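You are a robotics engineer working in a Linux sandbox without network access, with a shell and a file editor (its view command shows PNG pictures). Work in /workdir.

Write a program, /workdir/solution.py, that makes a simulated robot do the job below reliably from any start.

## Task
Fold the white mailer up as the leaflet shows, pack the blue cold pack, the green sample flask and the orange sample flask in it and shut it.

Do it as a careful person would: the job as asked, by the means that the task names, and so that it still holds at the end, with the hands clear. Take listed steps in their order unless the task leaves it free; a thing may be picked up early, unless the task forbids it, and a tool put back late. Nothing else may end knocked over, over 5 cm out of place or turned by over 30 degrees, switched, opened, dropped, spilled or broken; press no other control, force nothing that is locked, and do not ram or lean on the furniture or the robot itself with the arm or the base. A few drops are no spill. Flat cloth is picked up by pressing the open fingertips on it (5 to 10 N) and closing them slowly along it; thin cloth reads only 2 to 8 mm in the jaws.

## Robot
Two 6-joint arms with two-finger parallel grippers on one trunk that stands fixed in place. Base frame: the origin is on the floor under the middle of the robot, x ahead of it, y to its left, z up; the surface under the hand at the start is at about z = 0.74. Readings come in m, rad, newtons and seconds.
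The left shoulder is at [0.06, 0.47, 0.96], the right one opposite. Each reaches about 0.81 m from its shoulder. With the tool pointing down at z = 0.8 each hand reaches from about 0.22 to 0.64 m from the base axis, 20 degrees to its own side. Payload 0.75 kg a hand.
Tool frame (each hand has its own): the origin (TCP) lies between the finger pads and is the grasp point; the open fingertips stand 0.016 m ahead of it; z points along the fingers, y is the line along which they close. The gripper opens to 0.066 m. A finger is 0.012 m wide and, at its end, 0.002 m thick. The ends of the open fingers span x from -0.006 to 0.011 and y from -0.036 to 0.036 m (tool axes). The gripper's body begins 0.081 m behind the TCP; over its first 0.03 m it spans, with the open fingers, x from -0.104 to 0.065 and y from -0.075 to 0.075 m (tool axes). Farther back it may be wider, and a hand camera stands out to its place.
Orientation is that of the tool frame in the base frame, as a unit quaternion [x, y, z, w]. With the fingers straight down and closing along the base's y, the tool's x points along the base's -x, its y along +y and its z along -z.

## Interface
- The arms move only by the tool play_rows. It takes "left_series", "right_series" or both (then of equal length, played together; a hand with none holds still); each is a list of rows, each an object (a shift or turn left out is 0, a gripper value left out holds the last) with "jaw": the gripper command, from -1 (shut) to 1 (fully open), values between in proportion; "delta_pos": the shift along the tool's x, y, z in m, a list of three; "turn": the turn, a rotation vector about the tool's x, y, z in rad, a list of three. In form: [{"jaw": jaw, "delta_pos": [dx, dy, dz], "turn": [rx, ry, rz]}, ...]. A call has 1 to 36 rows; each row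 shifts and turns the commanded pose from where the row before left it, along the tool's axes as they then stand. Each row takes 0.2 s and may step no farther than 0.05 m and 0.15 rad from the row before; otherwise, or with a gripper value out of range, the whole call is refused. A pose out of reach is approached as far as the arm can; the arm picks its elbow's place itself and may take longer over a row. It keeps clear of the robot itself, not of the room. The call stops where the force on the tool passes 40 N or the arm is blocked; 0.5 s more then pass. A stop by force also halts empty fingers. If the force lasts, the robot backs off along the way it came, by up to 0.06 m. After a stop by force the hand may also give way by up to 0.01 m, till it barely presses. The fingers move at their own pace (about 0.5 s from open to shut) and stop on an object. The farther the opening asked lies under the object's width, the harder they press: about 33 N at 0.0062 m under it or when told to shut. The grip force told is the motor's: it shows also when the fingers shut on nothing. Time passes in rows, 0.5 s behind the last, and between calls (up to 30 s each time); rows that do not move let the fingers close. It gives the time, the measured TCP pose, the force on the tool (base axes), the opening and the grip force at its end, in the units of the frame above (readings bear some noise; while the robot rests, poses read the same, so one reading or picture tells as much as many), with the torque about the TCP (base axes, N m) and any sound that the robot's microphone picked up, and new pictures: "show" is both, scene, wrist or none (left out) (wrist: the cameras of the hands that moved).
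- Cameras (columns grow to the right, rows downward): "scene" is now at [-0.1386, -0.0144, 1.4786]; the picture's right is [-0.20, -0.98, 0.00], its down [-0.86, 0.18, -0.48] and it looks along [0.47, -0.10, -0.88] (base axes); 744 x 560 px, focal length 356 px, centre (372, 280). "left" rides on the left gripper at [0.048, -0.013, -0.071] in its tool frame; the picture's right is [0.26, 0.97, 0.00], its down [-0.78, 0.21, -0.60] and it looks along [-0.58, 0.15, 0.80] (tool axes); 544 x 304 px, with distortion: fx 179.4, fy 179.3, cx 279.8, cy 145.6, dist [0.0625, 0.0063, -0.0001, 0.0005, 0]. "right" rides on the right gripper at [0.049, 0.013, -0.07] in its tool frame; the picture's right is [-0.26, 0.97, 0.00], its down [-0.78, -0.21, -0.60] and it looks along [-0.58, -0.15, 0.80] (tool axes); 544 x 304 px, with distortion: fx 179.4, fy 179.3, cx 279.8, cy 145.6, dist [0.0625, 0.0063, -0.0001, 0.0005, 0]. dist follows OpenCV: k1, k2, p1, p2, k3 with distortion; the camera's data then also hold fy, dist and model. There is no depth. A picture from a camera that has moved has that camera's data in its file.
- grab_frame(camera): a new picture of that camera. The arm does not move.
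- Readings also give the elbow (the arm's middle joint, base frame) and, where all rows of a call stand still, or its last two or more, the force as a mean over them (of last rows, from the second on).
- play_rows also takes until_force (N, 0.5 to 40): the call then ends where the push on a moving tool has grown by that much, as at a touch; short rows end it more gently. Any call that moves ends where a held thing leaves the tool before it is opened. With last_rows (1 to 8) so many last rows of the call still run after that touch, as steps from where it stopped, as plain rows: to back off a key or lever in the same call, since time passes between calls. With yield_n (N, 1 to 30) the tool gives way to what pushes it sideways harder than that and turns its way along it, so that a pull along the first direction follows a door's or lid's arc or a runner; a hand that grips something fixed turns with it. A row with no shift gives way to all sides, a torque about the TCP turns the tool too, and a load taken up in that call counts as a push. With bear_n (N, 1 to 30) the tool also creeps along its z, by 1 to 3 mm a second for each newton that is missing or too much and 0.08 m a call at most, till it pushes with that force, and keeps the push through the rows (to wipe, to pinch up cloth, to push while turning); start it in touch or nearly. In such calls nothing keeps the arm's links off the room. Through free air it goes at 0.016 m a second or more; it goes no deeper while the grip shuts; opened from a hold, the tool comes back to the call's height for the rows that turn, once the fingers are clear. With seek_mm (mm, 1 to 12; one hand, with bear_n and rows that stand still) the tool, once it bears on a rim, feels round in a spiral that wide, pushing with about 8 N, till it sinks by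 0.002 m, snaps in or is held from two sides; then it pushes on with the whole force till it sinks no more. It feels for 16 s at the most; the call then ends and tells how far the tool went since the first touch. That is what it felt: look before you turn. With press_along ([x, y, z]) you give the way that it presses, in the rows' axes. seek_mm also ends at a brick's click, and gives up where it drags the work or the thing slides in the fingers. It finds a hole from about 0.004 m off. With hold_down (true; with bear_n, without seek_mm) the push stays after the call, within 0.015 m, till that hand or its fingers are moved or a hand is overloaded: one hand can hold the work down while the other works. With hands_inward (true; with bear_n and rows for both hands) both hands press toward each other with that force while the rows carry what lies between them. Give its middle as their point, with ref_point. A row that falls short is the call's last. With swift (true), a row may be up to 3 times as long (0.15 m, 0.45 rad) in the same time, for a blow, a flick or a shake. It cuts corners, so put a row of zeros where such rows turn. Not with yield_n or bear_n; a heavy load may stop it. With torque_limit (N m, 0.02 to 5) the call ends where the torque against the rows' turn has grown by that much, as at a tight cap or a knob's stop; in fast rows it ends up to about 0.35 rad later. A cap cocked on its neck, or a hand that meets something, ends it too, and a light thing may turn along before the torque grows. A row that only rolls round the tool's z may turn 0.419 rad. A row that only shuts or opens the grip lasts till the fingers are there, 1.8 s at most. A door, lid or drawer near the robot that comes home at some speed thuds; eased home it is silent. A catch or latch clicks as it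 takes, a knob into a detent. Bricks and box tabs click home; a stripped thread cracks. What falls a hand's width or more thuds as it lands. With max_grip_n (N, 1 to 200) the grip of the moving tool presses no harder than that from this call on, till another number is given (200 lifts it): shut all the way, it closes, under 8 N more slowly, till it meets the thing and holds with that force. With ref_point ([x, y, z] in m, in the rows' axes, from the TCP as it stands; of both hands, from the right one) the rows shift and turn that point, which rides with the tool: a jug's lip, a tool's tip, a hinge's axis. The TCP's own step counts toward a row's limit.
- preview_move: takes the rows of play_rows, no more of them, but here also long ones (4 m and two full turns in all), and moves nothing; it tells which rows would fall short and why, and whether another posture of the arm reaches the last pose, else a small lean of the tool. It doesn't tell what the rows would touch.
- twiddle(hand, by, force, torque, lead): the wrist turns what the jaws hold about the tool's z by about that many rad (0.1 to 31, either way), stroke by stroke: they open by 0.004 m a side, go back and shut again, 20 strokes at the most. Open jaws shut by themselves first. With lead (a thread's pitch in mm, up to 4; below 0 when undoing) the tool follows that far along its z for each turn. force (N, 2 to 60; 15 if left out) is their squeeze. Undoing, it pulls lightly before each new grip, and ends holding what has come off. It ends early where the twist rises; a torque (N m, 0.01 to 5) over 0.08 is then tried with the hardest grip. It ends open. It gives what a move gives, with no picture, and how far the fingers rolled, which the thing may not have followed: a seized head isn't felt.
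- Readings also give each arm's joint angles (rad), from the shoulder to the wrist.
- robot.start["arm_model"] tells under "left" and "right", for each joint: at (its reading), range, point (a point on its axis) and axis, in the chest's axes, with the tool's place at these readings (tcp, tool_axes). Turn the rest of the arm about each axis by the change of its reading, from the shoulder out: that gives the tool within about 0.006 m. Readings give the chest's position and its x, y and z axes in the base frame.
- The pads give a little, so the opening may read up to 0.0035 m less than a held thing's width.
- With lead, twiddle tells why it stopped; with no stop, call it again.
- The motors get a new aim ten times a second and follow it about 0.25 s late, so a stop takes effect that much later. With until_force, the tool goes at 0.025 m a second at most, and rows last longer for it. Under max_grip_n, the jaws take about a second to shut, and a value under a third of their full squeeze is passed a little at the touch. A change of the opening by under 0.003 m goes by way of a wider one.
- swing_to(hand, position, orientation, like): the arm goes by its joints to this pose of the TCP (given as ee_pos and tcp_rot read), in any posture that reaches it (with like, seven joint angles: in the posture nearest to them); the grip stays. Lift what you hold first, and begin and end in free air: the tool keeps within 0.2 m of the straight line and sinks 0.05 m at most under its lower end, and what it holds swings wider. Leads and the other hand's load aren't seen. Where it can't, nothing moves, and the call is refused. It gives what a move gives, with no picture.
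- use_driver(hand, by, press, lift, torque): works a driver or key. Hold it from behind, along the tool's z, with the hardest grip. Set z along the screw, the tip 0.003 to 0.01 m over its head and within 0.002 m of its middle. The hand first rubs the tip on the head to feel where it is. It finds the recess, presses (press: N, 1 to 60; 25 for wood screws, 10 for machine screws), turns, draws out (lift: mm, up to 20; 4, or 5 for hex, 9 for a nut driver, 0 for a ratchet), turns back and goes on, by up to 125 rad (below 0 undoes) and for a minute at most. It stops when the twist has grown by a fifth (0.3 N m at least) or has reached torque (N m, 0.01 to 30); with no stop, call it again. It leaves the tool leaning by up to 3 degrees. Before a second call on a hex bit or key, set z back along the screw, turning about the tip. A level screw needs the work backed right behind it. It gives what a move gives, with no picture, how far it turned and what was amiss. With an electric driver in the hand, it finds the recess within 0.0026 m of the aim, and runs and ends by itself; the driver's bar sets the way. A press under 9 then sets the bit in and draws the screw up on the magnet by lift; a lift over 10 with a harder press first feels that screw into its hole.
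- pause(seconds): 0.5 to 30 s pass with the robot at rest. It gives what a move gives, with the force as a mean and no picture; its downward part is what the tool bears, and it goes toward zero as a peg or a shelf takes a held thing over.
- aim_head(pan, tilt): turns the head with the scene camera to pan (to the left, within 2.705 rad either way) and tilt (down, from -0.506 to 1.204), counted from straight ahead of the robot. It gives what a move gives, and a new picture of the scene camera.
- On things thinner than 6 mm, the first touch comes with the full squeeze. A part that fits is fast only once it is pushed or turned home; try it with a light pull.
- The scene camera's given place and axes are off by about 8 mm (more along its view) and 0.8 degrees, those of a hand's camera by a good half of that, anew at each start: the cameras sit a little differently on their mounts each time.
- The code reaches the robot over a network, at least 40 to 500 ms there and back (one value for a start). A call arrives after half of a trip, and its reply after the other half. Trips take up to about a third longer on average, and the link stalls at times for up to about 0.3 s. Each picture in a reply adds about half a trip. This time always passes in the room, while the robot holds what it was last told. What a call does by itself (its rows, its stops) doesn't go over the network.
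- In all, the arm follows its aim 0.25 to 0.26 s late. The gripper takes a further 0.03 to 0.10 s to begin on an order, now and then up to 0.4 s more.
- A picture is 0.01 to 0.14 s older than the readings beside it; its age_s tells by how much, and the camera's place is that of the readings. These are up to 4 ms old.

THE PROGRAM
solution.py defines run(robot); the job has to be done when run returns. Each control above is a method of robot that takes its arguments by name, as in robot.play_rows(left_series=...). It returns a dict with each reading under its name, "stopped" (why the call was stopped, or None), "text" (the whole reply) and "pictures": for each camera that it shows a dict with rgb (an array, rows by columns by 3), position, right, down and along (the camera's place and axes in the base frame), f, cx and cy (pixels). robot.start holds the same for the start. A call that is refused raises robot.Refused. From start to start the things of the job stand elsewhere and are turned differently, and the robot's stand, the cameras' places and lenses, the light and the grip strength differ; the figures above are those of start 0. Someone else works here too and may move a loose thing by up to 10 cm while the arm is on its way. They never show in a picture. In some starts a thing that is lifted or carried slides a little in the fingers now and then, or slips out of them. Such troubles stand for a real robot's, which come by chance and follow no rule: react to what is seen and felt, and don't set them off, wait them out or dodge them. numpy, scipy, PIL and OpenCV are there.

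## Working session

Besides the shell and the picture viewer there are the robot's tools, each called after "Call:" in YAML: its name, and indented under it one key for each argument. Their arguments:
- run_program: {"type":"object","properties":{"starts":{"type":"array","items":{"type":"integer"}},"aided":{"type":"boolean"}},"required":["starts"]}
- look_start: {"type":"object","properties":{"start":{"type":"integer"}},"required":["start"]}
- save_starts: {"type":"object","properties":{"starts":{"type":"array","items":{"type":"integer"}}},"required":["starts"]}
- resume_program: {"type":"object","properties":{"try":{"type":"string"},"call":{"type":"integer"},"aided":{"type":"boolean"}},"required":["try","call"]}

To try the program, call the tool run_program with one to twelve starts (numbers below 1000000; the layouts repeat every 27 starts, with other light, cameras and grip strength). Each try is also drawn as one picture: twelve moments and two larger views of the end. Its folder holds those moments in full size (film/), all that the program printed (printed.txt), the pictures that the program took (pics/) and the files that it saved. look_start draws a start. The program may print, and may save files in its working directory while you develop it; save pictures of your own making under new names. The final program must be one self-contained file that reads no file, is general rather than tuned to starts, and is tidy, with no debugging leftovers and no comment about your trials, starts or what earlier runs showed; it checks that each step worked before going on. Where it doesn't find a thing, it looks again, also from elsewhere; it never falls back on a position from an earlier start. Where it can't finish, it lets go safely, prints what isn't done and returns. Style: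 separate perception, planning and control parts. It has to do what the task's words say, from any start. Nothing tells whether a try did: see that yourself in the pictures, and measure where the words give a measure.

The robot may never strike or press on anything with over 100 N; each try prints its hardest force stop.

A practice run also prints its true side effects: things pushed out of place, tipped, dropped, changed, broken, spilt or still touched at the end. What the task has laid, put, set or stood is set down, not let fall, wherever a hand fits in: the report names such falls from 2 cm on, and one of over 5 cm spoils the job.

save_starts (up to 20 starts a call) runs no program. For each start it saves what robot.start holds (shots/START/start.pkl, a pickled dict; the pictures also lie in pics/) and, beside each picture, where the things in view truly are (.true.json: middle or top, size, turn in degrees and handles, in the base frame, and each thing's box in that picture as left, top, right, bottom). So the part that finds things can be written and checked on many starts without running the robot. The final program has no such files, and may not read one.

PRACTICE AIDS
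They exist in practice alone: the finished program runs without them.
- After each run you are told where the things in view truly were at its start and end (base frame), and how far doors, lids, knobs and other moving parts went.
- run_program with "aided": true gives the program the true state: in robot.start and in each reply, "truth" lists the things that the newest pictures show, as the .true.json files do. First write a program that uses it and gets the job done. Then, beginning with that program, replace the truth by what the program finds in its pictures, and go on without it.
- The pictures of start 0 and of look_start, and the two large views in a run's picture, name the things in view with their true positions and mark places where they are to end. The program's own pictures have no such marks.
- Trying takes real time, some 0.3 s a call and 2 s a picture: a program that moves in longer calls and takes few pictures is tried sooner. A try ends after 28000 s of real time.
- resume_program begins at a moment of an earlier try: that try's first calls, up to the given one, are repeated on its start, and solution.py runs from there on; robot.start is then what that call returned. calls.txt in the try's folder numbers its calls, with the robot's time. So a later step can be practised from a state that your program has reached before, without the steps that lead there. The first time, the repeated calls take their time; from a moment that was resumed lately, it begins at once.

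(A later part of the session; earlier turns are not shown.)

```bash
cd /workdir; cat src/5_plan.py
```

```text
# ----------------------------------------------------------------------------------------
# Planning
# ----------------------------------------------------------------------------------------

REST = {"left": hand_pose([0.32, 0.20, 0.96], -30), "right": hand_pose([0.36, -0.45, 0.95], 10)}

# Poses from which the hands' cameras see the flat blank in widely different postures.
SURVEY_POSES = {
    "left": [hand_pose([0.33, -0.13, 0.86], 0, 40, -30), hand_pose([0.33, -0.02, 0.84], -20, 30, -100),
             hand_pose([0.38, 0.00, 0.87], -90), hand_pose([0.41, 0.03, 0.87], 180, 35, -20),
             hand_pose([0.50, -0.04, 0.85], 180, 30, -80)],
    "right": [hand_pose([0.42, -0.28, 0.85], -130, 35, 60), hand_pose([0.41, -0.38, 0.86], 20, 20, 80),
              hand_pose([0.32, -0.12, 0.86], 50, 10, -100), hand_pose([0.40, -0.36, 0.84], 110, 15, -60),
              hand_pose([0.50, -0.20, 0.86], 170, 5, 30)]}

# Poses from which the hands' cameras overlook the table.
LOOKOUTS = {"left": [hand_pose([0.36, 0.10, 0.95], -20), hand_pose([0.52, 0.08, 0.93], -90, 10, -40),
                     hand_pose([0.34, 0.05, 0.90], -140)],
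            "right": [hand_pose([0.42, -0.50, 0.93], 10), hand_pose([0.54, -0.38, 0.93], 90, 10, 10),
                      hand_pose([0.32, -0.45, 0.90], 130)]}

# Where the mailer has to lie for each part of the work to be within the hands' reach.
BACK_PLACE = (0.305, -0.215, 0)
FRONT_PLACE = (0.362, -0.18, 0)
LEFT_WALL_PLACE = (0.305, -0.125, 0)
RIGHT_EARS_PLACE = (0.345, -0.07, 18)
RIGHT_WALL_PLACE = (0.345, -0.06, 3)
PACKING_PLACE = (0.34, -0.28, 0)
LID_PLACE = (0.36, -0.08, 0)

# Where each item is out of the folding's way, and where the right hand can pick it up.
PARKING = {COLD_PACK: (0.415, 0.115), GREEN_FLASK: (0.52, 0.05), ORANGE_FLASK: (0.47, -0.46)}
PICKING = {COLD_PACK: (0.38, -0.02), GREEN_FLASK: (0.38, -0.02), ORANGE_FLASK: (0.47, -0.42)}

# Where the box stands while an item goes in, and the item's v and the height of its underside there.
BERTHS = {COLD_PACK: (PACKING_PLACE, 24, 3), GREEN_FLASK: (PACKING_PLACE, -31, 3), ORANGE_FLASK: (LID_PLACE, 20, 20)}


def spot(place, u, v, w):
    """A point given in mm in the mailer's frame."""
    return carry(on_table(place), np.array([u, v, w]) * MM)


def axis(place, way):
    return turn(Z, place[2]) @ way


def over(place, u, v, w, heading=0, lean=0, toward=0, point=TIP):
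    """A hand's pose, with its point and its bearings given in the mailer's frame."""
    return hand_pose(spot(place, u, v, w), place[2] + heading, lean, place[2] + toward, point)


def on_panel(mailer, panel, position, fingers, jaws, point=TIP):
    """A hand's pose, with its point (mm) and the ways of its fingers and jaws given as in the flat blank."""
    z = unit(fingers)
    y = unit(jaws - z * (jaws @ z))
    rotation = np.stack([np.cross(y, z), y, z], 1)
    return mailer.pose(panel) @ frame(np.array(position) * MM - rotation @ point, rotation)


def moved(place, to):
    """The motion that takes the mailer from one place to another."""
    return on_table(to) @ inverse(on_table(place))


def tipped(place, u, degrees):
    """The motion that tips the mailer about a line across it; its far end rises if degrees are negative."""
    return about(spot(place, u, 0, 0), axis(place, Y), degrees)


# The blank's left end serves as a handle until the front wall stands.

HANDLE_FOLDS = {"left outer": 7, "left top": 14, "left inner": 35}


def at_left_end(place, fold, beyond, w):
    """The outer fingertip against the blank's left end, which it lifts by friction."""
    point = Mailer(place, {"left outer": fold}).point(0, 248.5 + beyond, w, "left outer")
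    return hand_pose(point, place[2], 10, place[2] - 90, fingertip(1))


def under_left_end(place, v, w, lean):
    return over(place, 0, v, w, 0, lean, -90, fingertip(1))


def handle_grip(place, fold=50):
    bent = Mailer(place, {"left top": fold / 2, "left inner": fold / 2})
    return hand_pose(bent.point(0, 223, 1.5, "left inner"), place[2], 90 - fold, place[2] - 90)


def under_lid(place, fold, aside=0):
    """Shut fingers that sweep the back wall up from under the lid, with the hand beyond the right wing."""
    holds = [(15, 225, -50, -12, 1), (22, 228, -42, -12, 12), (32, 229, -26, -5, 24), (45, 229, -14, 10, 24),
             (60, 226, -10, 22, 24), (85, 196, -16, 38, 22), (105, 140, -24, 55, 22)]
    radius, v, slant, inward = blend(fold, holds)
    cos, sin = cos_sin(inward)
    mailer = Mailer(place, {"back": fold})
    jaws = mailer.pose("back")[:3, :3].T @ axis(place, -X)
    return on_panel(mailer, "back", (59 + radius, v - aside, -6), np.r_[-sin, cos * cos_sin(slant)], jaws)


def on_back_wall(place, fold):
    """Shut fingers that bend the back wall past upright, so that it stays up."""
    point = Mailer(place, {"back": fold}).point(125, -15, -2, "back")
    return hand_pose(point, place[2] + 90, np.interp(fold, (110, 142), (45, 17)), place[2] + 180)


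def front_grip(place, fold, tip=0, lean=0):
    """A pinch on the front wall, with the mailer tipped back by tip."""
    pinch = on_panel(Mailer(place, {"front": fold}), "front", (-101, -58, 1.5), np.r_[cos_sin(lean), 0], -Z)
    return tipped(place, 59, tip) @ pinch


def sprung_front_grip(place, fold):
    """The pinch on the upright front wall, set down to where that spot is when the wall has sprung back."""
    cos, sin = cos_sin(fold)
    return shifted(front_grip(place, 92, lean=20), axis(place, 42 * MM * np.array([-cos, 0, sin - 1])))


def way_to_front(place):
    """Open jaws pass behind the robot's plate and around the front wall of the tipped mailer."""
    grip = front_grip(place, 30, 25)
    lower = carry(grip, fingertip(1))
    v = carry(inverse(on_table(place)), lower)[1] / MM
    return [shifted(grip, spot(place, u, v, w) - lower) for u, w in ((-135, 130), (-125, 68), (-100, 62))] + [grip]


# An ear is pushed in by shut fingers. A stroke gives its wall (-1 front, 1 back), the ear's folds at the
# halts and on the way back, the way out as v and w, and then, by the ear's fold, the fingertips' height
# and the hand's heading, lean and toward as for the left side.
FRONT_EAR = (-1, (-35, 90, 158), (122, 83), (60, 40), [(60, 28, -90, 32, -90), (140, 28, -90, 38, -90)])
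EAR_STROKES = {
    "left": [FRONT_EAR,
             (1, (-55, 20, 98), (62,), (60, 40), [(0, 27, -95, 49, -96), (50, 27, -95, 49, -90)]),
             (1, (25, 100, 152), (120,), (10, 65), [(55, 42, -158, 34, -42), (100, 30, -158, 34, -42)])],
    "right": [(1, (-50, 20, 100, 160), (124, 85), (60, 40),
               [(-50, 29, -95, 53, -97), (20, 29, -94, 54, -96), (55, 29, -89, 54, -93),
                (100, 37, -82, 54, -90), (130, 37, -62, 52, -72), (158, 37, -48, 54, -63)]),
              FRONT_EAR]}


def ear_stroke(place, sign, wall, halts, way_back, way_out, holds):
    """The pose from which to begin pushing an ear in, and the strokes that do it and come back out."""
    def at(fold, radius=43, aside=(0, 0)):
        w, heading, lean, toward = blend(fold, holds)
        cos, sin = cos_sin(fold)
        u, v = 59 - radius * sin + 5 * cos, 90 + radius * cos + 5 * sin
        return over(place, wall * u, sign * (v + aside[0]), w + aside[1], sign * heading, lean, sign * toward)

    strokes = [[at(halts[0])]]
    strokes += [[at(fold) for fold in between(a, b, (b - a) // 14 + 1)] for a, b in zip(halts, halts[1:])]
    strokes.append([at(fold, 48) for fold in way_back] + [at(way_back[-1], 48, way_out)])
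    return at(halts[0], aside=(60, 40)), [[(pose, SHUT) for pose in stroke] for stroke in strokes]


# A side wall is raised and rolled over by the fingertip that ends up inside the box. A step gives that fingertip's v and w,
# the hand's lean inward, the jaws' opening and the hand's heading as for the right side.
WALL_APPROACH = [[(275, 130, 44, 0, 90)], [(275, 15, 48, 0, 90)], [(228, 15, 48, 0, 90)]]
WALL_RAISING = [[(215, 36, 46, 0, 90)], [(185, 52, 44, 0, 95)], [(160, 54, 42, 0, 100)],
                [(141, 55, 40, 0, 110)], [(123, 67, 36, 0, 130)]]
WALL_RAISED = {"left": [[(127, 95, 32, 0, 155)]], "right": [[(106, 74, 32, 0, 145)]]}
WALL_ROLLING = [[(108, 94, 25, 0, 165), (94, 91, 22, 30, 170)], [(80, 89, 20, 34, 175)], [(73, 81, 18, 32, 180)],
                [(75, 69, 12, 25, 180)], [(74, 55, 4, 23, 180)]]
WALL_ROLLING_AGAIN = [[(95, 125, 30, 66, 160)], [(92, 92, 30, 66, 162)], [(40, 88, 30, 66, 168)], [(44, 64, 20, 56, 175)],
                      [(58, 46, 8, 40, 180)]]
WALL_LOWERING = [[(66, 36, 0, 31, 180)], [(60, 18, 0, 38, 180)]]
WALL_SEATING = [[(64, 16, -3, 46, 180)]]


def wall_strokes(place, sign, strokes):
    return [[(over(place, -10, sign * v, w, -sign * heading, lean, -sign * 90, fingertip(sign, jaw)), jaw)
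             for v, w, lean, jaw, heading in stroke] for stroke in strokes]


def back_righting(place):
    """One finger draws the back wall upright while the other keeps the left wall up."""
    strokes = [[(30, 152, 92, 45, 0), (100, 152, 100, 48, 66)], [(100, 110, 112, 50, 66)], [(53, 110, 112, 50, 66)],
               [(44, 110, 112, 50, 66)], [(66, 112, 112, 50, 66), (66, 156, 98, 45, 66)], [(0, 156, 92, 42, 0)]]
    return [[(over(place, u, v, w, -90, lean, -90, fingertip(1, jaw)), jaw) for u, v, w, lean, jaw in stroke]
            for stroke in strokes] + wall_strokes(place, 1, [[(128, 86, 30, 0, 155)]])


def wall_grip(place, sign, w=48):
    """A grip from above on a finished side wall."""
    return over(place, -12, sign * 89.5, w, 180)


def on_left_wall(place, w):
    """Both open fingertips on top of the left wall, with the hand clear of the lid's swing."""
    return over(place, -5, 90, w, 90, 35, -90, TIP - 4 * MM * X)


# A wing is swept round by one finger and creased between both. A step gives that fingertip's way
# ahead of the lid and its v, and the jaws' opening.
WING_SWEEP = [[(-30, 185, 0), (-30, 130, 0)], [(0, 130, 0), (24, 121, 10)], [(39, 107, 40), (45, 88, 66)],
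              [(43, 66, 66), (35, 48, 66)]]
WING_CREASE = [[(24, 44, 46), (12, 44, 22), (1.5, 44, 0)], [(1.5, 44, 0)] * 3]
WING_RELEASE = [[(22, 44, 44), (40, 55, 66), (45, 90, 66), (45, 150, 66)]]


def beside_lid(mailer, sign, ahead, v, jaw, height=50, lean=56):
    cos, sin = cos_sin(lean)
    return on_panel(mailer, "lid", (134 + height, sign * v, 1.5 + ahead), (-cos, -sign * sin, 0), -sign * Z,
                    fingertip(-sign, jaw))


def wing_strokes(mailer, sign, strokes):
    return [[(beside_lid(mailer, sign, *step), step[2]) for step in stroke] for stroke in strokes]


def flap_grip(mailer, fold, radius=33):
    cos, sin = cos_sin(10)
    return on_panel(mailer.with_folds({"flap": fold}), "flap", (249 + radius, -25, 1.5), (-cos, sin, 0), Z)


def tucking(mailer):
    """Strokes in which one finger keeps the flap bent as the other swings the lid down, and then shuts it."""
    def tilted(tilt, flap=0):
        return mailer.with_folds({"back": 87, "lid": tilt + 3, "flap": flap})

    def on_lid(tilt, radius, off):
        return tilted(tilt).point(134 + radius, -30, 1.5 - off, "lid")

    def on_flap(tilt, flap, radius):
        return tilted(tilt, flap).point(249 + radius, -30, -0.5, "flap")

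    def jaws(lean):
        return axis(mailer.place, np.insert(cos_sin(lean), 1, 0)) * OPENING

    def span(front, rear):
        way = axis(-mailer.place, rear - front)
        pose = hand_pose((front + rear) / 2, mailer.place[2] + 90, bearing(way[::2]), mailer.place[2])
        return [(pose, np.linalg.norm(way) / MM)]

    first = mailer.folds["back"] + mailer.folds["lid"] - 90, mailer.folds["flap"], 0
    leading = [span(on_flap(tilt, flap, 50), on_flap(tilt, flap, 50) + jaws(lean))
               for tilt, flap, lean in (first, (12, 68, -5), (28, 78, -8))]
    bending = [span(on_flap(tilt, flap, 48), on_lid(tilt, radius, 1))
               for tilt, flap, radius in ((40, 90, 83), (46, 106, 82), (56, 108, 82), (68, 108, 82))]
    letting, *shutting = [span(on_lid(tilt, radius, 2) - jaws(lean), on_lid(tilt, radius, 2))
                          for tilt, radius, lean in ((70, 84, 25), (80, 92, -8), (90, 92, -8))]
    return leading + bending + [letting], shutting


def surface(parts):
    """Points all over convex parts."""
    shares = np.linspace(0.2, 0.8, 4)[:, None, None]
    pairs = np.array([pair for part in parts for pair in itertools.combinations(part, 2)])
    return np.vstack([*parts, *(shares * pairs[:, 0] + (1 - shares) * pairs[:, 1])])


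class Space:
    """The room that is left to one hand among the table, the robot, the mailer and the other hand."""

    WANTED, AMPLE = 0.025, 0.04

    def __init__(self, arm, other, mailer, jaw):
        load = [block((-46, 54), (-28, 28), (-6, 14))] if arm.holds in ITEMS else []
        self.arm, self.mailer, self.body = arm, mailer, surface(hand_parts(np.eye(4), jaw) + load)
        self.other = spatial.cKDTree(surface(other.parts()))
        corners = {panel: mailer.corners(panel) for panel in PANELS} if mailer else {}
        self.bounds = {panel: (at.min(0) - self.AMPLE, at.max(0) + self.AMPLE) for panel, at in corners.items()}

    def room(self, pose):
        """How far the hand at a pose is from the mailer, the robot's plate and the other arm, if not amply."""
        points = carry(pose, self.body)
        least, most = points.min(0), points.max(0)
        rooms = [self.AMPLE, np.maximum(points[:, 0] - PLATE[-1, 0], points[:, 2] - PLATE[-1, 2]).min(),
                 self.other.query(points[::5], distance_upper_bound=0.06)[0].min() - 0.015]
        rooms += [self.mailer.distance(panel, points).min() for panel, (low, high) in self.bounds.items()
                  if (least < high).all() and (most > low).all()]
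        return min(rooms)

    def _rooms(self, pose):
        """The room beside the hand, and that beyond an item's height under it."""
        return np.array([self.room(pose), carry(pose, self.body)[:, 2].min() - TABLE - 0.01])

    def _lack(self, start, end, ends, too_much=np.inf):
        """By how much the room falls short on a swing. It need only grow with the way from the route's ends."""
        worst, path = 0, np.linspace(start, end, int(abs(end - start).max() / 0.05) + 3)
        for q in itertools.chain(path[2::3], path[1::3], path[::3]):
            pose = self.arm.chain.true_pose(q)
            wanted = np.min([rooms - 4 * MM + 0.1 * np.linalg.norm(pose[:3, 3] - at) for at, rooms in ends], 0)
            worst = max(worst, *(np.minimum(wanted, self.WANTED) - self._rooms(pose)))
            if worst >= too_much:
                break
        return worst

    def route(self, pose):
        """The joint angles by way of which the hand swings to a pose: the shortest way with room enough."""
        chain, side = self.arm.chain, SIDES[self.arm.hand] * Y
        start, end = self.arm.goal_q, chain.posture(pose)
        require(end is not None, f"the {self.arm.hand} hand cannot reach {pose[:3, 3].round(3)}")

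        def ways_out(q):
            here = chain.true_pose(q)
            shifts = (-0.07 * here[:3, 2], 0.07 * Z, 0.09 * side + 0.03 * Z, 0.03 * Z - 0.05 * X, 0.15 * Z,
                      0.12 * Z - 0.08 * X, 0.16 * side + 0.12 * Z)
            tries = [chain.joints(shifted(here, by), q) for by in shifts]
            return [q] + [out for out, miss in tries if miss < MM and out[4] > 0.2]

        def length(way):
            return np.linalg.norm(np.diff(way, axis=0) * [1, 1, 0.7, 0.3, 0.4, 0.2], axis=1).sum()

        ends = [(at[:3, 3], self._rooms(at)) for at in (self.arm.goal, pose)]
        middles = [[], [chain.posture(REST[self.arm.hand])], [chain.posture(shifted(REST[self.arm.hand], 0.09 * Z))]]
        ways = [[start, out, *middle, back, end] for out, middle, back
                in itertools.product(ways_out(start), middles, ways_out(end))]
        ways.sort(key=length)
        for allowed in np.array([1, 6, 12, 18, 24, np.inf]) * MM:
            clear = {}
            for way in ways:
                legs = {(id(a), id(b)): (a, b) for a, b in zip(way, way[1:]) if a is not b}
                for key, leg in legs.items():
                    if key not in clear and all(clear.get(other, True) for other in legs):
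                        clear[key] = self._lack(*leg, ends, allowed) < allowed
                if all(clear.get(key) for key in legs):
                    return [b for _, b in legs.values()]

    def grasp(self, place):
        """The heading with which the hand best comes down over an item, or None if it cannot."""
        def merit(heading):
            poses = [hand_pose([*place[:2], TABLE + w * MM], heading) for w in (5, 50, 100)]
            if any(self.arm.chain.posture(pose) is None for pose in poses) or min(map(self.room, poses)) < 0.015:
                return -np.inf
            return -abs(wrap(heading - 130))

        heading = max((place[2], place[2] + 180), key=merit)
        return heading if np.isfinite(merit(heading)) and place[0] > PLATE[-1, 0] + 0.1 else None

    def drag(self, start, end):
        """The poses in which two fingertips on an item begin and end drawing it toward end, or None."""
        shoulder = self.arm.chain.shoulder[:2]
        away = bearing(start - shoulder)

        def at(position, twist):
            reach = np.linalg.norm(position - shoulder)
            lean = np.interp(reach, (0.55, 0.60, 0.64, 0.67, 0.70, 0.725), (0, 10, 20, 30, 40, 48))
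            lean = lean * cos_sin(away) - [np.interp(position[0], (0.2, 0.3), (35, 0)), 0]
            return hand_pose([*position, TABLE + 18 * MM], away + twist, np.linalg.norm(lean), bearing(lean))

        for share in (1, 0.7, 0.4):
            ways = []
            for twist in (0, 45, -45, 90, -90, 135, -135):
                poses = [at(position, twist) for position in (start, start + share * (end - start))]
                if all(self.arm.chain.posture(pose) is not None for pose in poses):
                    room = min(self.room(shifted(pose, lift * Z)) for pose in poses for lift in (0, 0.04))
                    ways.append((min(room, 0.03) - abs(twist) * MM / 20, poses))
            if ways:
                return max(ways, key=lambda way: way[0])[1]
        return None


def in_the_way(item, place, mailer):
    """Whether an item lies where the blank or a hand has to pass during the folding."""
    points = surface(item.bodies(place))
    blanks = [Mailer(passing) for passing in np.linspace(mailer.place, BACK_PLACE, 3)]
    if min(blank.distance(panel, points).min() for blank in blanks for panel in PANELS) < 0.02:
        return True
    lanes = [(FRONT_PLACE, (-65, 0), (65, 255)), (FRONT_PLACE, (-70, 250), (22, 320)), (BACK_PLACE, (235, -260), (315, 0))]
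    for origin, low, high in lanes:
        local = carry(inverse(on_table(origin)), points)[:, :2] / MM
        if ((local > low) & (local < high)).all(1).any():
            return True
    return False
```

```bash
cd /workdir; cat src/4_ctrl.py; cat dev/h2.py
```

```text
# ----------------------------------------------------------------------------------------
# Control
# ----------------------------------------------------------------------------------------

ROW_TIME = 0.2
SHUT, OPEN, FULL_GRIP = 0, 66, 200
ROW_SHIFT, ROW_TURN, ROWS_PER_CALL = 0.042, 0.135, 36
DOWN = np.diag([-1.0, 1.0, -1.0])
TIP = np.array([0.004, 0, 0.017])


def hand_pose(position, heading=0, lean=0, toward=0, point=TIP):
    """The tool's pose with its point at a position.

    The hand's camera looks along the bearing heading and the jaws close across it; the
    fingers lean from straight down toward the bearing toward.
    """
    rotation = turn(turn(Z, toward) @ -Y, lean) @ turn(Z, heading) @ DOWN
    return frame(position - rotation @ point, rotation)


def fingertip(side, width=OPEN):
    """One fingertip in the tool's frame, with the jaws so many mm apart."""
    return TIP + side * width * MM / 2 * Y


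def jaw_command(width):
    return float(np.clip(2 * width * MM / OPENING - 1, -1, 1))


class Arm:
    """One arm: where it is, where it is meant to go, and the rows queued for it.

    The joints are soft and have friction. So the motors are aimed ahead of the goal: by the
    friction's dead band in the direction of travel, and by the give that yields a wanted push.
    Openings of the jaws are given in mm.
    """

    STIFFNESS = np.array([43, 265, 227, 10.4, 37, 10.4])
    DEAD_BAND = np.array([5, 10, 6, 2, 2, 4]) * 1e-3

    def __init__(self, hand, start):
        self.hand, self.chain = hand, Chain(start, hand)
        self.pushing_point, self.holds = TIP, None
        self.take(start)
        self.resync()

    def take(self, reply):
        rotation = Rotation.from_quat(reply[self.hand + "_tcp_rot"]).as_matrix()
        self.read = frame(reply[self.hand + "_ee_pos"], rotation)
        self.q = self.chain.read_joints(self.read, np.array(reply[self.hand + "_joint angles"])[Chain.JOINTS])
        self.force = np.array(reply[self.hand + "_ft_force"])
        self.width = reply[self.hand + "_grip_width"] / MM

    def resync(self):
        """Take the place where the arm has got to as its goal and as the motors' aim."""
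        self.sent_q = self.aim_q = self.goal_q = self.q
        self.lead, self.push, self.rows = np.zeros(6), np.zeros(3), []

    def drop_rows(self):
        """Forget the queued rows, and take the place where the arm has got to as its goal."""
        self.rows, self.goal_q, self.aim_q = [], self.q, self.sent_q
        self.lead, self.push = np.zeros(6), np.zeros(3)

    @property
    def pose(self):
        return self.chain.true_pose(self.q)

    @property
    def tip(self):
        return carry(self.pose, TIP)

    @property
    def goal(self):
        return self.chain.true_pose(self.goal_q)

    def _step(self, q, jaw=None):
        """Queue one step of the goal; it takes more than one row only where one is too short."""
        self.lead = np.clip(self.lead + 3 * (q - self.goal_q), -self.DEAD_BAND, self.DEAD_BAND)
        self.goal_q = q
        pose, jacobian, _ = self.chain.links(q)
        wrench = np.r_[self.push, np.cross(pose[:3, :3] @ self.pushing_point, self.push)]
        start, end = self.aim_q, q + self.lead + jacobian.T @ wrench / self.STIFFNESS
        step = gap(self.chain.read_pose(start), self.chain.read_pose(end))
        count = int(max(np.linalg.norm(step[:3]) / 0.048, np.linalg.norm(step[3:]) / 0.146)) + 1
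        self.rows += [(start + share * (end - start), jaw) for share in np.arange(1, count + 1) / count]
        self.aim_q = end

    def send(self, count):
        """The first queued rows in the robot's form, as steps from the motors' last aim."""
        series = []
        for aim_q, jaw in self.rows[:count]:
            while True:
                step = inverse(self.chain.read_pose(self.sent_q)) @ self.chain.read_pose(aim_q)
                shift, rotation = step[:3, 3], to_rotvec(step[:3, :3])
                if np.linalg.norm(shift) < 0.0495 and np.linalg.norm(rotation) < 0.149:
                    break
                aim_q = 0.9 * aim_q + 0.1 * self.sent_q
            self.sent_q = aim_q
            series.append({"delta_pos": shift.tolist(), "turn": rotation.tolist(),
                           **({} if jaw is None else {"jaw": jaw_command(jaw)})})
        return series

    def line(self, pose, speed=0.15, jaw=None, push=None, rows=1):
        """Queue a straight move of the tool, along which its push changes to the given force."""
        start, first_push = self.goal, self.push
        step = gap(start, pose)
        count = int(np.ceil(max(np.linalg.norm(step[:3]) / (speed * ROW_TIME), np.linalg.norm(step[3:]) / ROW_TURN, rows)))
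        for share in np.arange(1, count + 1) / count:
            q, miss = self.chain.joints(nudged(start, share * step), self.goal_q)
            require(miss < 3 * MM, f"the {self.hand} hand cannot reach {pose[:3, 3].round(3)}")
            if push is not None:
                self.push = first_push + share * (push - first_push)
            self._step(q, jaw)
        return self

    def shift(self, by, **how):
        return self.line(shifted(self.goal, by), **how)

    def bear(self, push, rows=1):
        return self.line(self.goal, push=push, rows=rows)

    def swing(self, end, jaw=None):
        """Queue a move by the joints, through free air, to the joint angles end; at half the pace with a load."""
        path = np.linspace(self.goal_q, end, 25)
        poses = [self.chain.read_pose(q) for q in path]
        steps = np.array([gap(a, b) for a, b in zip(poses, poses[1:])])
        rows = np.maximum(np.linalg.norm(steps[:, :3], axis=1) / ROW_SHIFT, np.linalg.norm(steps[:, 3:], axis=1) / ROW_TURN)
        rows = np.r_[0, np.cumsum(rows + 1e-6)] * (2 if self.holds else 1)
        for at in np.linspace(0, rows[-1], int(rows[-1]) + 2)[1:]:
            self._step(np.array([np.interp(at, rows, joint) for joint in path.T]), jaw)
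        return self

    def wait(self, rows=1, jaw=None):
        self.rows += [(self.aim_q, jaw)] * rows
        return self

    def learn(self, share):
        """Put a share of what the last free move fell short by down to the motors' aim."""
        self.sent_q = self.aim_q = self.aim_q - share * (self.goal_q - self.q)
        self.lead = np.clip(self.lead + 3 * (self.goal_q - self.q), -self.DEAD_BAND, self.DEAD_BAND)

    def miss(self):
        return np.linalg.norm(self.tip - carry(self.goal, TIP))

    def parts(self):
        return self.chain.parts(self.q, self.width)


def keep_in_step(*arms):
    count = max(len(arm.rows) for arm in arms)
    for arm in arms:
        arm.wait(count - len(arm.rows))


class Rig:
    """Both arms and the cameras."""

    def __init__(self, robot):
        self.robot, self.clicks = robot, 0
        self.arms = {hand: Arm(hand, robot.start) for hand in HANDS}
        pictures = robot.start["pictures"]
        self.mounts = {hand: find_mount(pictures[hand], inverse(arm.read) @ told_pose(pictures[hand]))
                       for hand, arm in self.arms.items()}
        self.scene_pose = told_pose(pictures["scene"])

    def _send(self, arms, options):
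        aims = [arm.sent_q for arm in arms]
        series = {arm.hand + "_series": arm.send(ROWS_PER_CALL) for arm in arms}
        try:
            reply = self.robot.play_rows(**series, **options)
        except self.robot.Refused as refusal:
            for arm, aim in zip(arms, aims):
                arm.sent_q = aim
            raise Trouble(f"a move was refused ({refusal})") from refusal
        self.clicks += reply["text"].count("click")
        for arm in self.arms.values():
            arm.take(reply)
        return reply

    def play(self, **options):
        """Play the queued rows of both arms. Returns why they were stopped, or None."""
        moving = [arm for arm in self.arms.values() if arm.rows]
        keep_in_step(*moving)
        for _ in range(len(moving[0].rows) + 8):
            reply = self._send(moving, options)
            stopped, done = reply["stopped"], ROWS_PER_CALL
            short = re.search(r"(left|right) hand out of reach\D*(\d+)", reply["text"])
            if stopped and ("left the tool" not in stopped or any(arm.holds in ITEMS for arm in moving)):
                break
            if stopped:
                # Card that springs off the fingers ends a call too, and slackens both arms: go on from there.
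                done = int(re.search(r"row (\d+)", stopped)[1]) - 1
                for arm in self.arms.values():
                    arm.sent_q = arm.q
                    arm.wait()
                    if arm not in moving:
                        self._send([arm.wait()], {})
                        arm.rows = []
            elif short:
                done = int(short[2])
                for arm in moving:
                    arm.sent_q = arm.q if arm.hand == short[1] else arm.rows[done - 1][0]
            for arm in moving:
                arm.rows = arm.rows[done:]
            if not moving[0].rows:
                return None
        for arm in self.arms.values():
            arm.resync()
        return stopped

    def act(self, **options):
        """Play rows that nothing should stop."""
        stopped = self.play(**options)
        require(not stopped, f"a move was {stopped}")

    def move(self, within=None):
        """Play rows that lead through free air; within is how many mm the fingertips may miss by."""
        moving = [arm for arm in self.arms.values() if arm.rows]
        for _ in range(4):
            self.act()
            off = [arm for arm in moving if within and arm.miss() > within * MM]
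            for arm in moving:
                arm.learn(0.9 if arm in off else 0.3)
            if not off:
                return
            moving = [arm.shift(NONE) for arm in off]
        self.act()

    def press(self, arm, force, within=3):
        """Play the queued rows, then have an arm bear down with a force."""
        for _ in range(4):
            if not arm.rows:
                if abs(force - arm.force[2]) < within:
                    return
                arm.bear(arm.push - np.clip(0.85 * (force - arm.force[2]), -12, 12) * Z)
            self.act()

    def follow(self, arm, strokes, speed=0.08, rows=1):
        """Lead a hand along strokes, with a halt after each. A stroke is a list of poses with openings."""
        for stroke in strokes:
            for pose, jaw in stroke:
                arm.line(pose, speed, jaw, rows=rows)
            self.act()

    def lower(self, arm, pose):
        """Lower a hand to a pose, or only till it touches down. A true touch is felt twice at one height."""
        for _ in range(4):
            height = arm.tip[2]
            arm.line(pose, 0.025)
            if not self.play(until_force=10) or height - arm.tip[2] < 3 * MM:
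                return

    def view(self, camera):
        pose = self.scene_pose if camera == "scene" else self.arms[camera].pose @ self.mounts[camera]
        return View(self.robot.grab_frame(camera=camera)["pictures"][camera], pose)


# ------------------------------------------------------------------ dev harness
import sys, os, pickle, time, glob, traceback
np.set_printoptions(precision=1, suppress=True, linewidth=220)
SHORT={'front wall':'F','back wall':'B','left front ear':'LFe','right front ear':'RFe','left back ear':'LBe','right back ear':'RBe','left outer wall':'Lo','left wall top':'Lt','left inner wall':'Li','right outer wall':'Ro','right wall top':'Rt','right inner wall':'Ri','lid':'lid','left lid wing':'Lw','right lid wing':'Rw','tuck flap':'flap'}
LONG={'F':'front','B':'back','LFe':'left front ear','RFe':'right front ear','LBe':'left back ear','RBe':'right back ear','Lo':'left outer','Lt':'left top','Li':'left inner','Ro':'right outer','Rt':'right top','Ri':'right inner','lid':'lid','Lw':'left wing','Rw':'right wing','flap':'flap'}
ABBR={v:k for k,v in LONG.items()}
PIV={'left outer wall':(0,93),'right outer wall':(0,-93),'back wall':(59,0),'front wall':(-59,0)}
def tplace(r):
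    T={t['name']:t for t in r.get('truth',[])}
    if 'white mailer' not in T: return None
    m=T['white mailer']; A=[(0,0)]; B=[m['centre'][:2]]
    for k,v in PIV.items():
        if 'white mailer '+k in T: A.append(v); B.append(T['white mailer '+k]['pivot'][:2])
    A=np.array(A)*MM; B=np.array(B); a=A-A.mean(0); b=B-B.mean(0)
    yaw=np.degrees(np.arctan2((a[:,0]*b[:,1]-a[:,1]*b[:,0]).sum(),(a*b).sum())) if len(A)>2 else wrap(m['yaw']+90)
    return np.r_[B.mean(0)-turn(Z,yaw)[:2,:2]@A.mean(0),yaw]
def tang(r):
    T={t['name']:t for t in r.get('truth',[])}
    return {v:T['white mailer '+k]['now'] for k,v in SHORT.items() if 'white mailer '+k in T}
def pl(p): return '-' if p is None else f'({p[0]*1e3:.0f} {p[1]*1e3:.0f} {p[2]:.1f})'
class H: inject=(); job=None; n=0; last={}; t=0; out=None; gauge=None; watch=(); stage=''; t0=time.time(); px=None
def log(*a): print(*a,file=H.out,flush=True)
def gauged(p):
    if p is None or H.gauge is None: return p
    T=H.gauge@on_table(p); return np.r_[T[:2,3],bearing(T[:,0])]
def where(depth=2):
    fs=[f for f in traceback.extract_stack()[:-1] if f.name in JOBFN]
    return '>'.join(f.name for f in fs[-depth:])
def tstr(r):
    p=tplace(r); T={t['name']:t for t in r.get('truth',[])}
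    return pl(gauged(p))+(f" tilt {T['white mailer']['tilt']}" if p is not None and T['white mailer']['tilt']>1 else '')+''.join(f' {k}={v:.0f}' for k,v in tang(r).items() if abs(v)>=1.5)
class Proxy:
    def __init__(s,robot): s._r=robot; s.start=robot.start; s.Refused=robot.Refused
    def __getattr__(s,name):
        f=getattr(s._r,name)
        def call(**k):
            job=H.job; w=where(); watch=name=='play_rows' and any(x in where(9).split('>') for x in H.watch)
            r=f(**k,**({'show':'scene'} if watch else {})); H.n+=1; H.last=r; H.t=r.get('time_s',H.t)
            if name=='play_rows' and job:
                o=f"  #{H.n} {w}"; P=gauged(tplace(r)) if watch else None
                if P is None and job.mailer: P=job.place
                inb=(lambda p:(carry(inverse(on_table(P)),p)*1e3).round().astype(int)) if P is not None else (lambda p:((p-TABLE*Z)*1e3).round().astype(int))
                for h,a in job.arms.items():
                    if h+'_series' in k:
                        a.take(r); o+=f" {h[0].upper()}{len(k[h+'_series'])} {inb(a.tip)} e{inb(a.tip)-inb(carry(a.goal,TIP))} F{a.force.round().astype(int)} w{a.width:.1f}"
                extra=[l[:150] for l in r['text'].split('\n') if any(x in l for x in ('heard','out of reach'))]
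                if r.get('stopped'): extra.append(r['stopped'][:110])
                log(re.sub(' +',' ',o).replace('[ ','['),tstr(r) if watch else '',*(['!!']+extra if extra else []))
            if r.get('pictures') and job:
                for c,p in r['pictures'].items():
                    pose=job.rig.scene_pose if c=='scene' else job.arms[c].pose@job.rig.mounts[c]
                    pickle.dump(dict(n=H.n,cam=c,pic=p,pose=pose,truth=r.get('truth'),arms={h:(a.pose,a.width*MM,a.q) for h,a in job.arms.items()},gauge=H.gauge,
                        mailer=job.mailer and (job.place,job.mailer.folds)),open(f'shot{H.n:03d}_{c}.pkl','wb'))
            if name=='play_rows':
                for inj in H.inject:
                    if inj[0] in where(9).split('>') and (len(inj)<3 or inj[2] in where(9)):
                        inj[1]-=1
                        if inj[1]==0:
                            for a in job.arms.values(): a.take(r)
                            log(f'T #{H.n} INJECTED',where(4)); raise Trouble('injected')
            return r
        return call
JOBFN={k for c in (Bench,Job) for k in vars(c)}-{'run','attempt','__init__'}
class Pk(pickle.Pickler):
    def persistent_id(s,o):
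        if isinstance(o,Proxy): return 'robot'
        if isinstance(o,Item): return 'item:'+o.name
        if isinstance(o,type) and globals().get(o.__name__) is o and o.__module__==Job.__module__: return 'cls:'+o.__name__
class Up(pickle.Unpickler):
    def persistent_load(s,i):
        return H.px if i=='robot' else globals()[i[4:]] if i[:4]=='cls:' else next(x for x in ITEMS if x.name==i[5:])
def checkpoint(job,index):
    r=job.rig.robot.pause(seconds=.5)
    with open(f'ck{H.n:03d}.pkl','wb') as f: Pk(f).dump(dict(job=job,index=index,n=H.n,gauge=H.gauge))
    pickle.dump(np.r_[r['left_ee_pos'],r['right_ee_pos'],r['time_s']*1e-4],open(f'key{H.n:03d}.pkl','wb'))
def _wrap(cls,name):
    def deco(g):
        f=getattr(cls,name); setattr(cls,name,lambda s,*a,**k: g(f,s,*a,**k))
    return deco
@_wrap(Tracker,'locate')
def _(f,s,*a):
    r=f(s,*a); H.misfits=getattr(H,'misfits',[])+[round(r[1],3)]; return r
@_wrap(Bench,'look')
def _(f,job,doubts=(),*a,**k):
    H.misfits=[]
    try: f(job,doubts,*a,**k)
    finally:
        p=gauged(tplace(H.last)); A=tang(H.last)
        log(f'L #{H.n} t{H.t:.0f} {where(3).replace(">look","")}',pl(job.place),'err',pl(None if p is None else job.place-p),*[f"{ABBR[c]}={job.mailer.folds[c]:.0f}/{A.get(ABBR[c],np.nan):.0f}" for c in dict(doubts)],'mis',*H.misfits,'|',
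            *[f'{k}={v:.0f}' for k,v in A.items() if LONG[k] not in dict(doubts) and abs(v-job.mailer.folds[LONG[k]])>4])
_spot=spot_item
def spot_item(view,palette,item,*a):
    r=_spot(view,palette,item,*a); t=[t for t in H.last.get('truth',[]) if t['name'] in item.name]; p=gauged([*t[0]['centre'][:2],t[0]['yaw']]) if t else None
    log(f'I #{H.n}',item.name.split()[1],list(H.last.get('pictures',[])),pl(r),'true',pl(p),t[0]['tilt'] if t else ''); return r
_require=require
def require(c,complaint):
    if not c: log(f'T #{H.n} TROUBLE {where(4)}: {complaint}')
    _require(c,complaint)
@_wrap(Space,'route')
def _(f,s,pose):
    t=time.time(); r=f(s,pose); qs=[s.arm.goal_q]+r; ends=[(at[:3,3],s._rooms(at)) for at in (s.arm.goal,pose)]; lack=max(s._lack(a,b,ends) for a,b in zip(qs,qs[1:]))
    if lack>.004 or len(r)>1: log(('R ' if lack>.01 else '  ')+f'route {where()} {s.arm.hand} legs {len(r)} lack {lack*1e3:.0f} ends {[round(e[1][0]*1e3) for e in ends]} {time.time()-t:.1f}s')
    return r
def layout(s):
    p=tplace(s)
    if p is None: return None
    return min((np.linalg.norm(p[:2]-q[:2]),n) for n,q in pickle.load(open('/workdir/dev/layouts.pkl','rb')).items())[1]
def dev(robot,stop=None,watch=(),tries=5,n=None,inject={}):
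    H.out=open('log.txt','w'); H.px=Proxy(robot); H.watch=watch; first=0; s=robot.start
    if s['time_s']>5:
        key=np.r_[s['left_ee_pos'],s['right_ee_pos'],s['time_s']*1e-4]
        d,f=min((np.linalg.norm(pickle.load(open(f,'rb'))-key),f) for f in glob.glob('/workdir/runs/*/key*.pkl'))
        ck=Up(open(f.replace('key','ck'),'rb')).load(); job,first,H.n,H.gauge=ck['job'],ck['index'],ck['n'],ck['gauge']; log('S resumed',f,round(d,4)); job.__dict__.setdefault('last_seen',job.mailer)
        for a in job.arms.values(): a.take(s)
    else: job=Job(H.px)
    H.inject=[list(i) for i in inject.get(layout(s) if s['time_s']<5 else None,inject.get('all',()))]
    H.job=job; steps=job.steps(); stop=first+n if n else stop
    for i,(name,step) in list(enumerate(steps))[first:stop]:
        if i>first: checkpoint(job,i)
        log(f'S ck#{H.n} t{H.t:.0f} real {time.time()-H.t0:.0f} step {i}: {name}')
        count=[0]
        def once():
            count[0]+=1
            if count[0]>tries: raise StopIteration
            try: return step()
            except (ArithmeticError,ValueError,cv2.error): log('T NUMERIC',traceback.format_exc()); raise
        try: c=job.attempt(once)
        except StopIteration: c='gave up'
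        except Exception: log('T CRASH',traceback.format_exc()); return
        if i==0 and not c and tplace(H.last) is not None: H.gauge=on_table(job.place)@inverse(on_table(tplace(H.last))); log('S blank',pl(job.place),'true',pl(tplace(H.last)))
        if c: log('T FAILED',name,c); print('FAILED',name,c); return
    if stop: checkpoint(job,stop)
    job.rig.view('scene'); log(f'S END ck#{H.n-1} t{H.t:.0f} real {time.time()-H.t0:.0f}',tstr(H.last))
```

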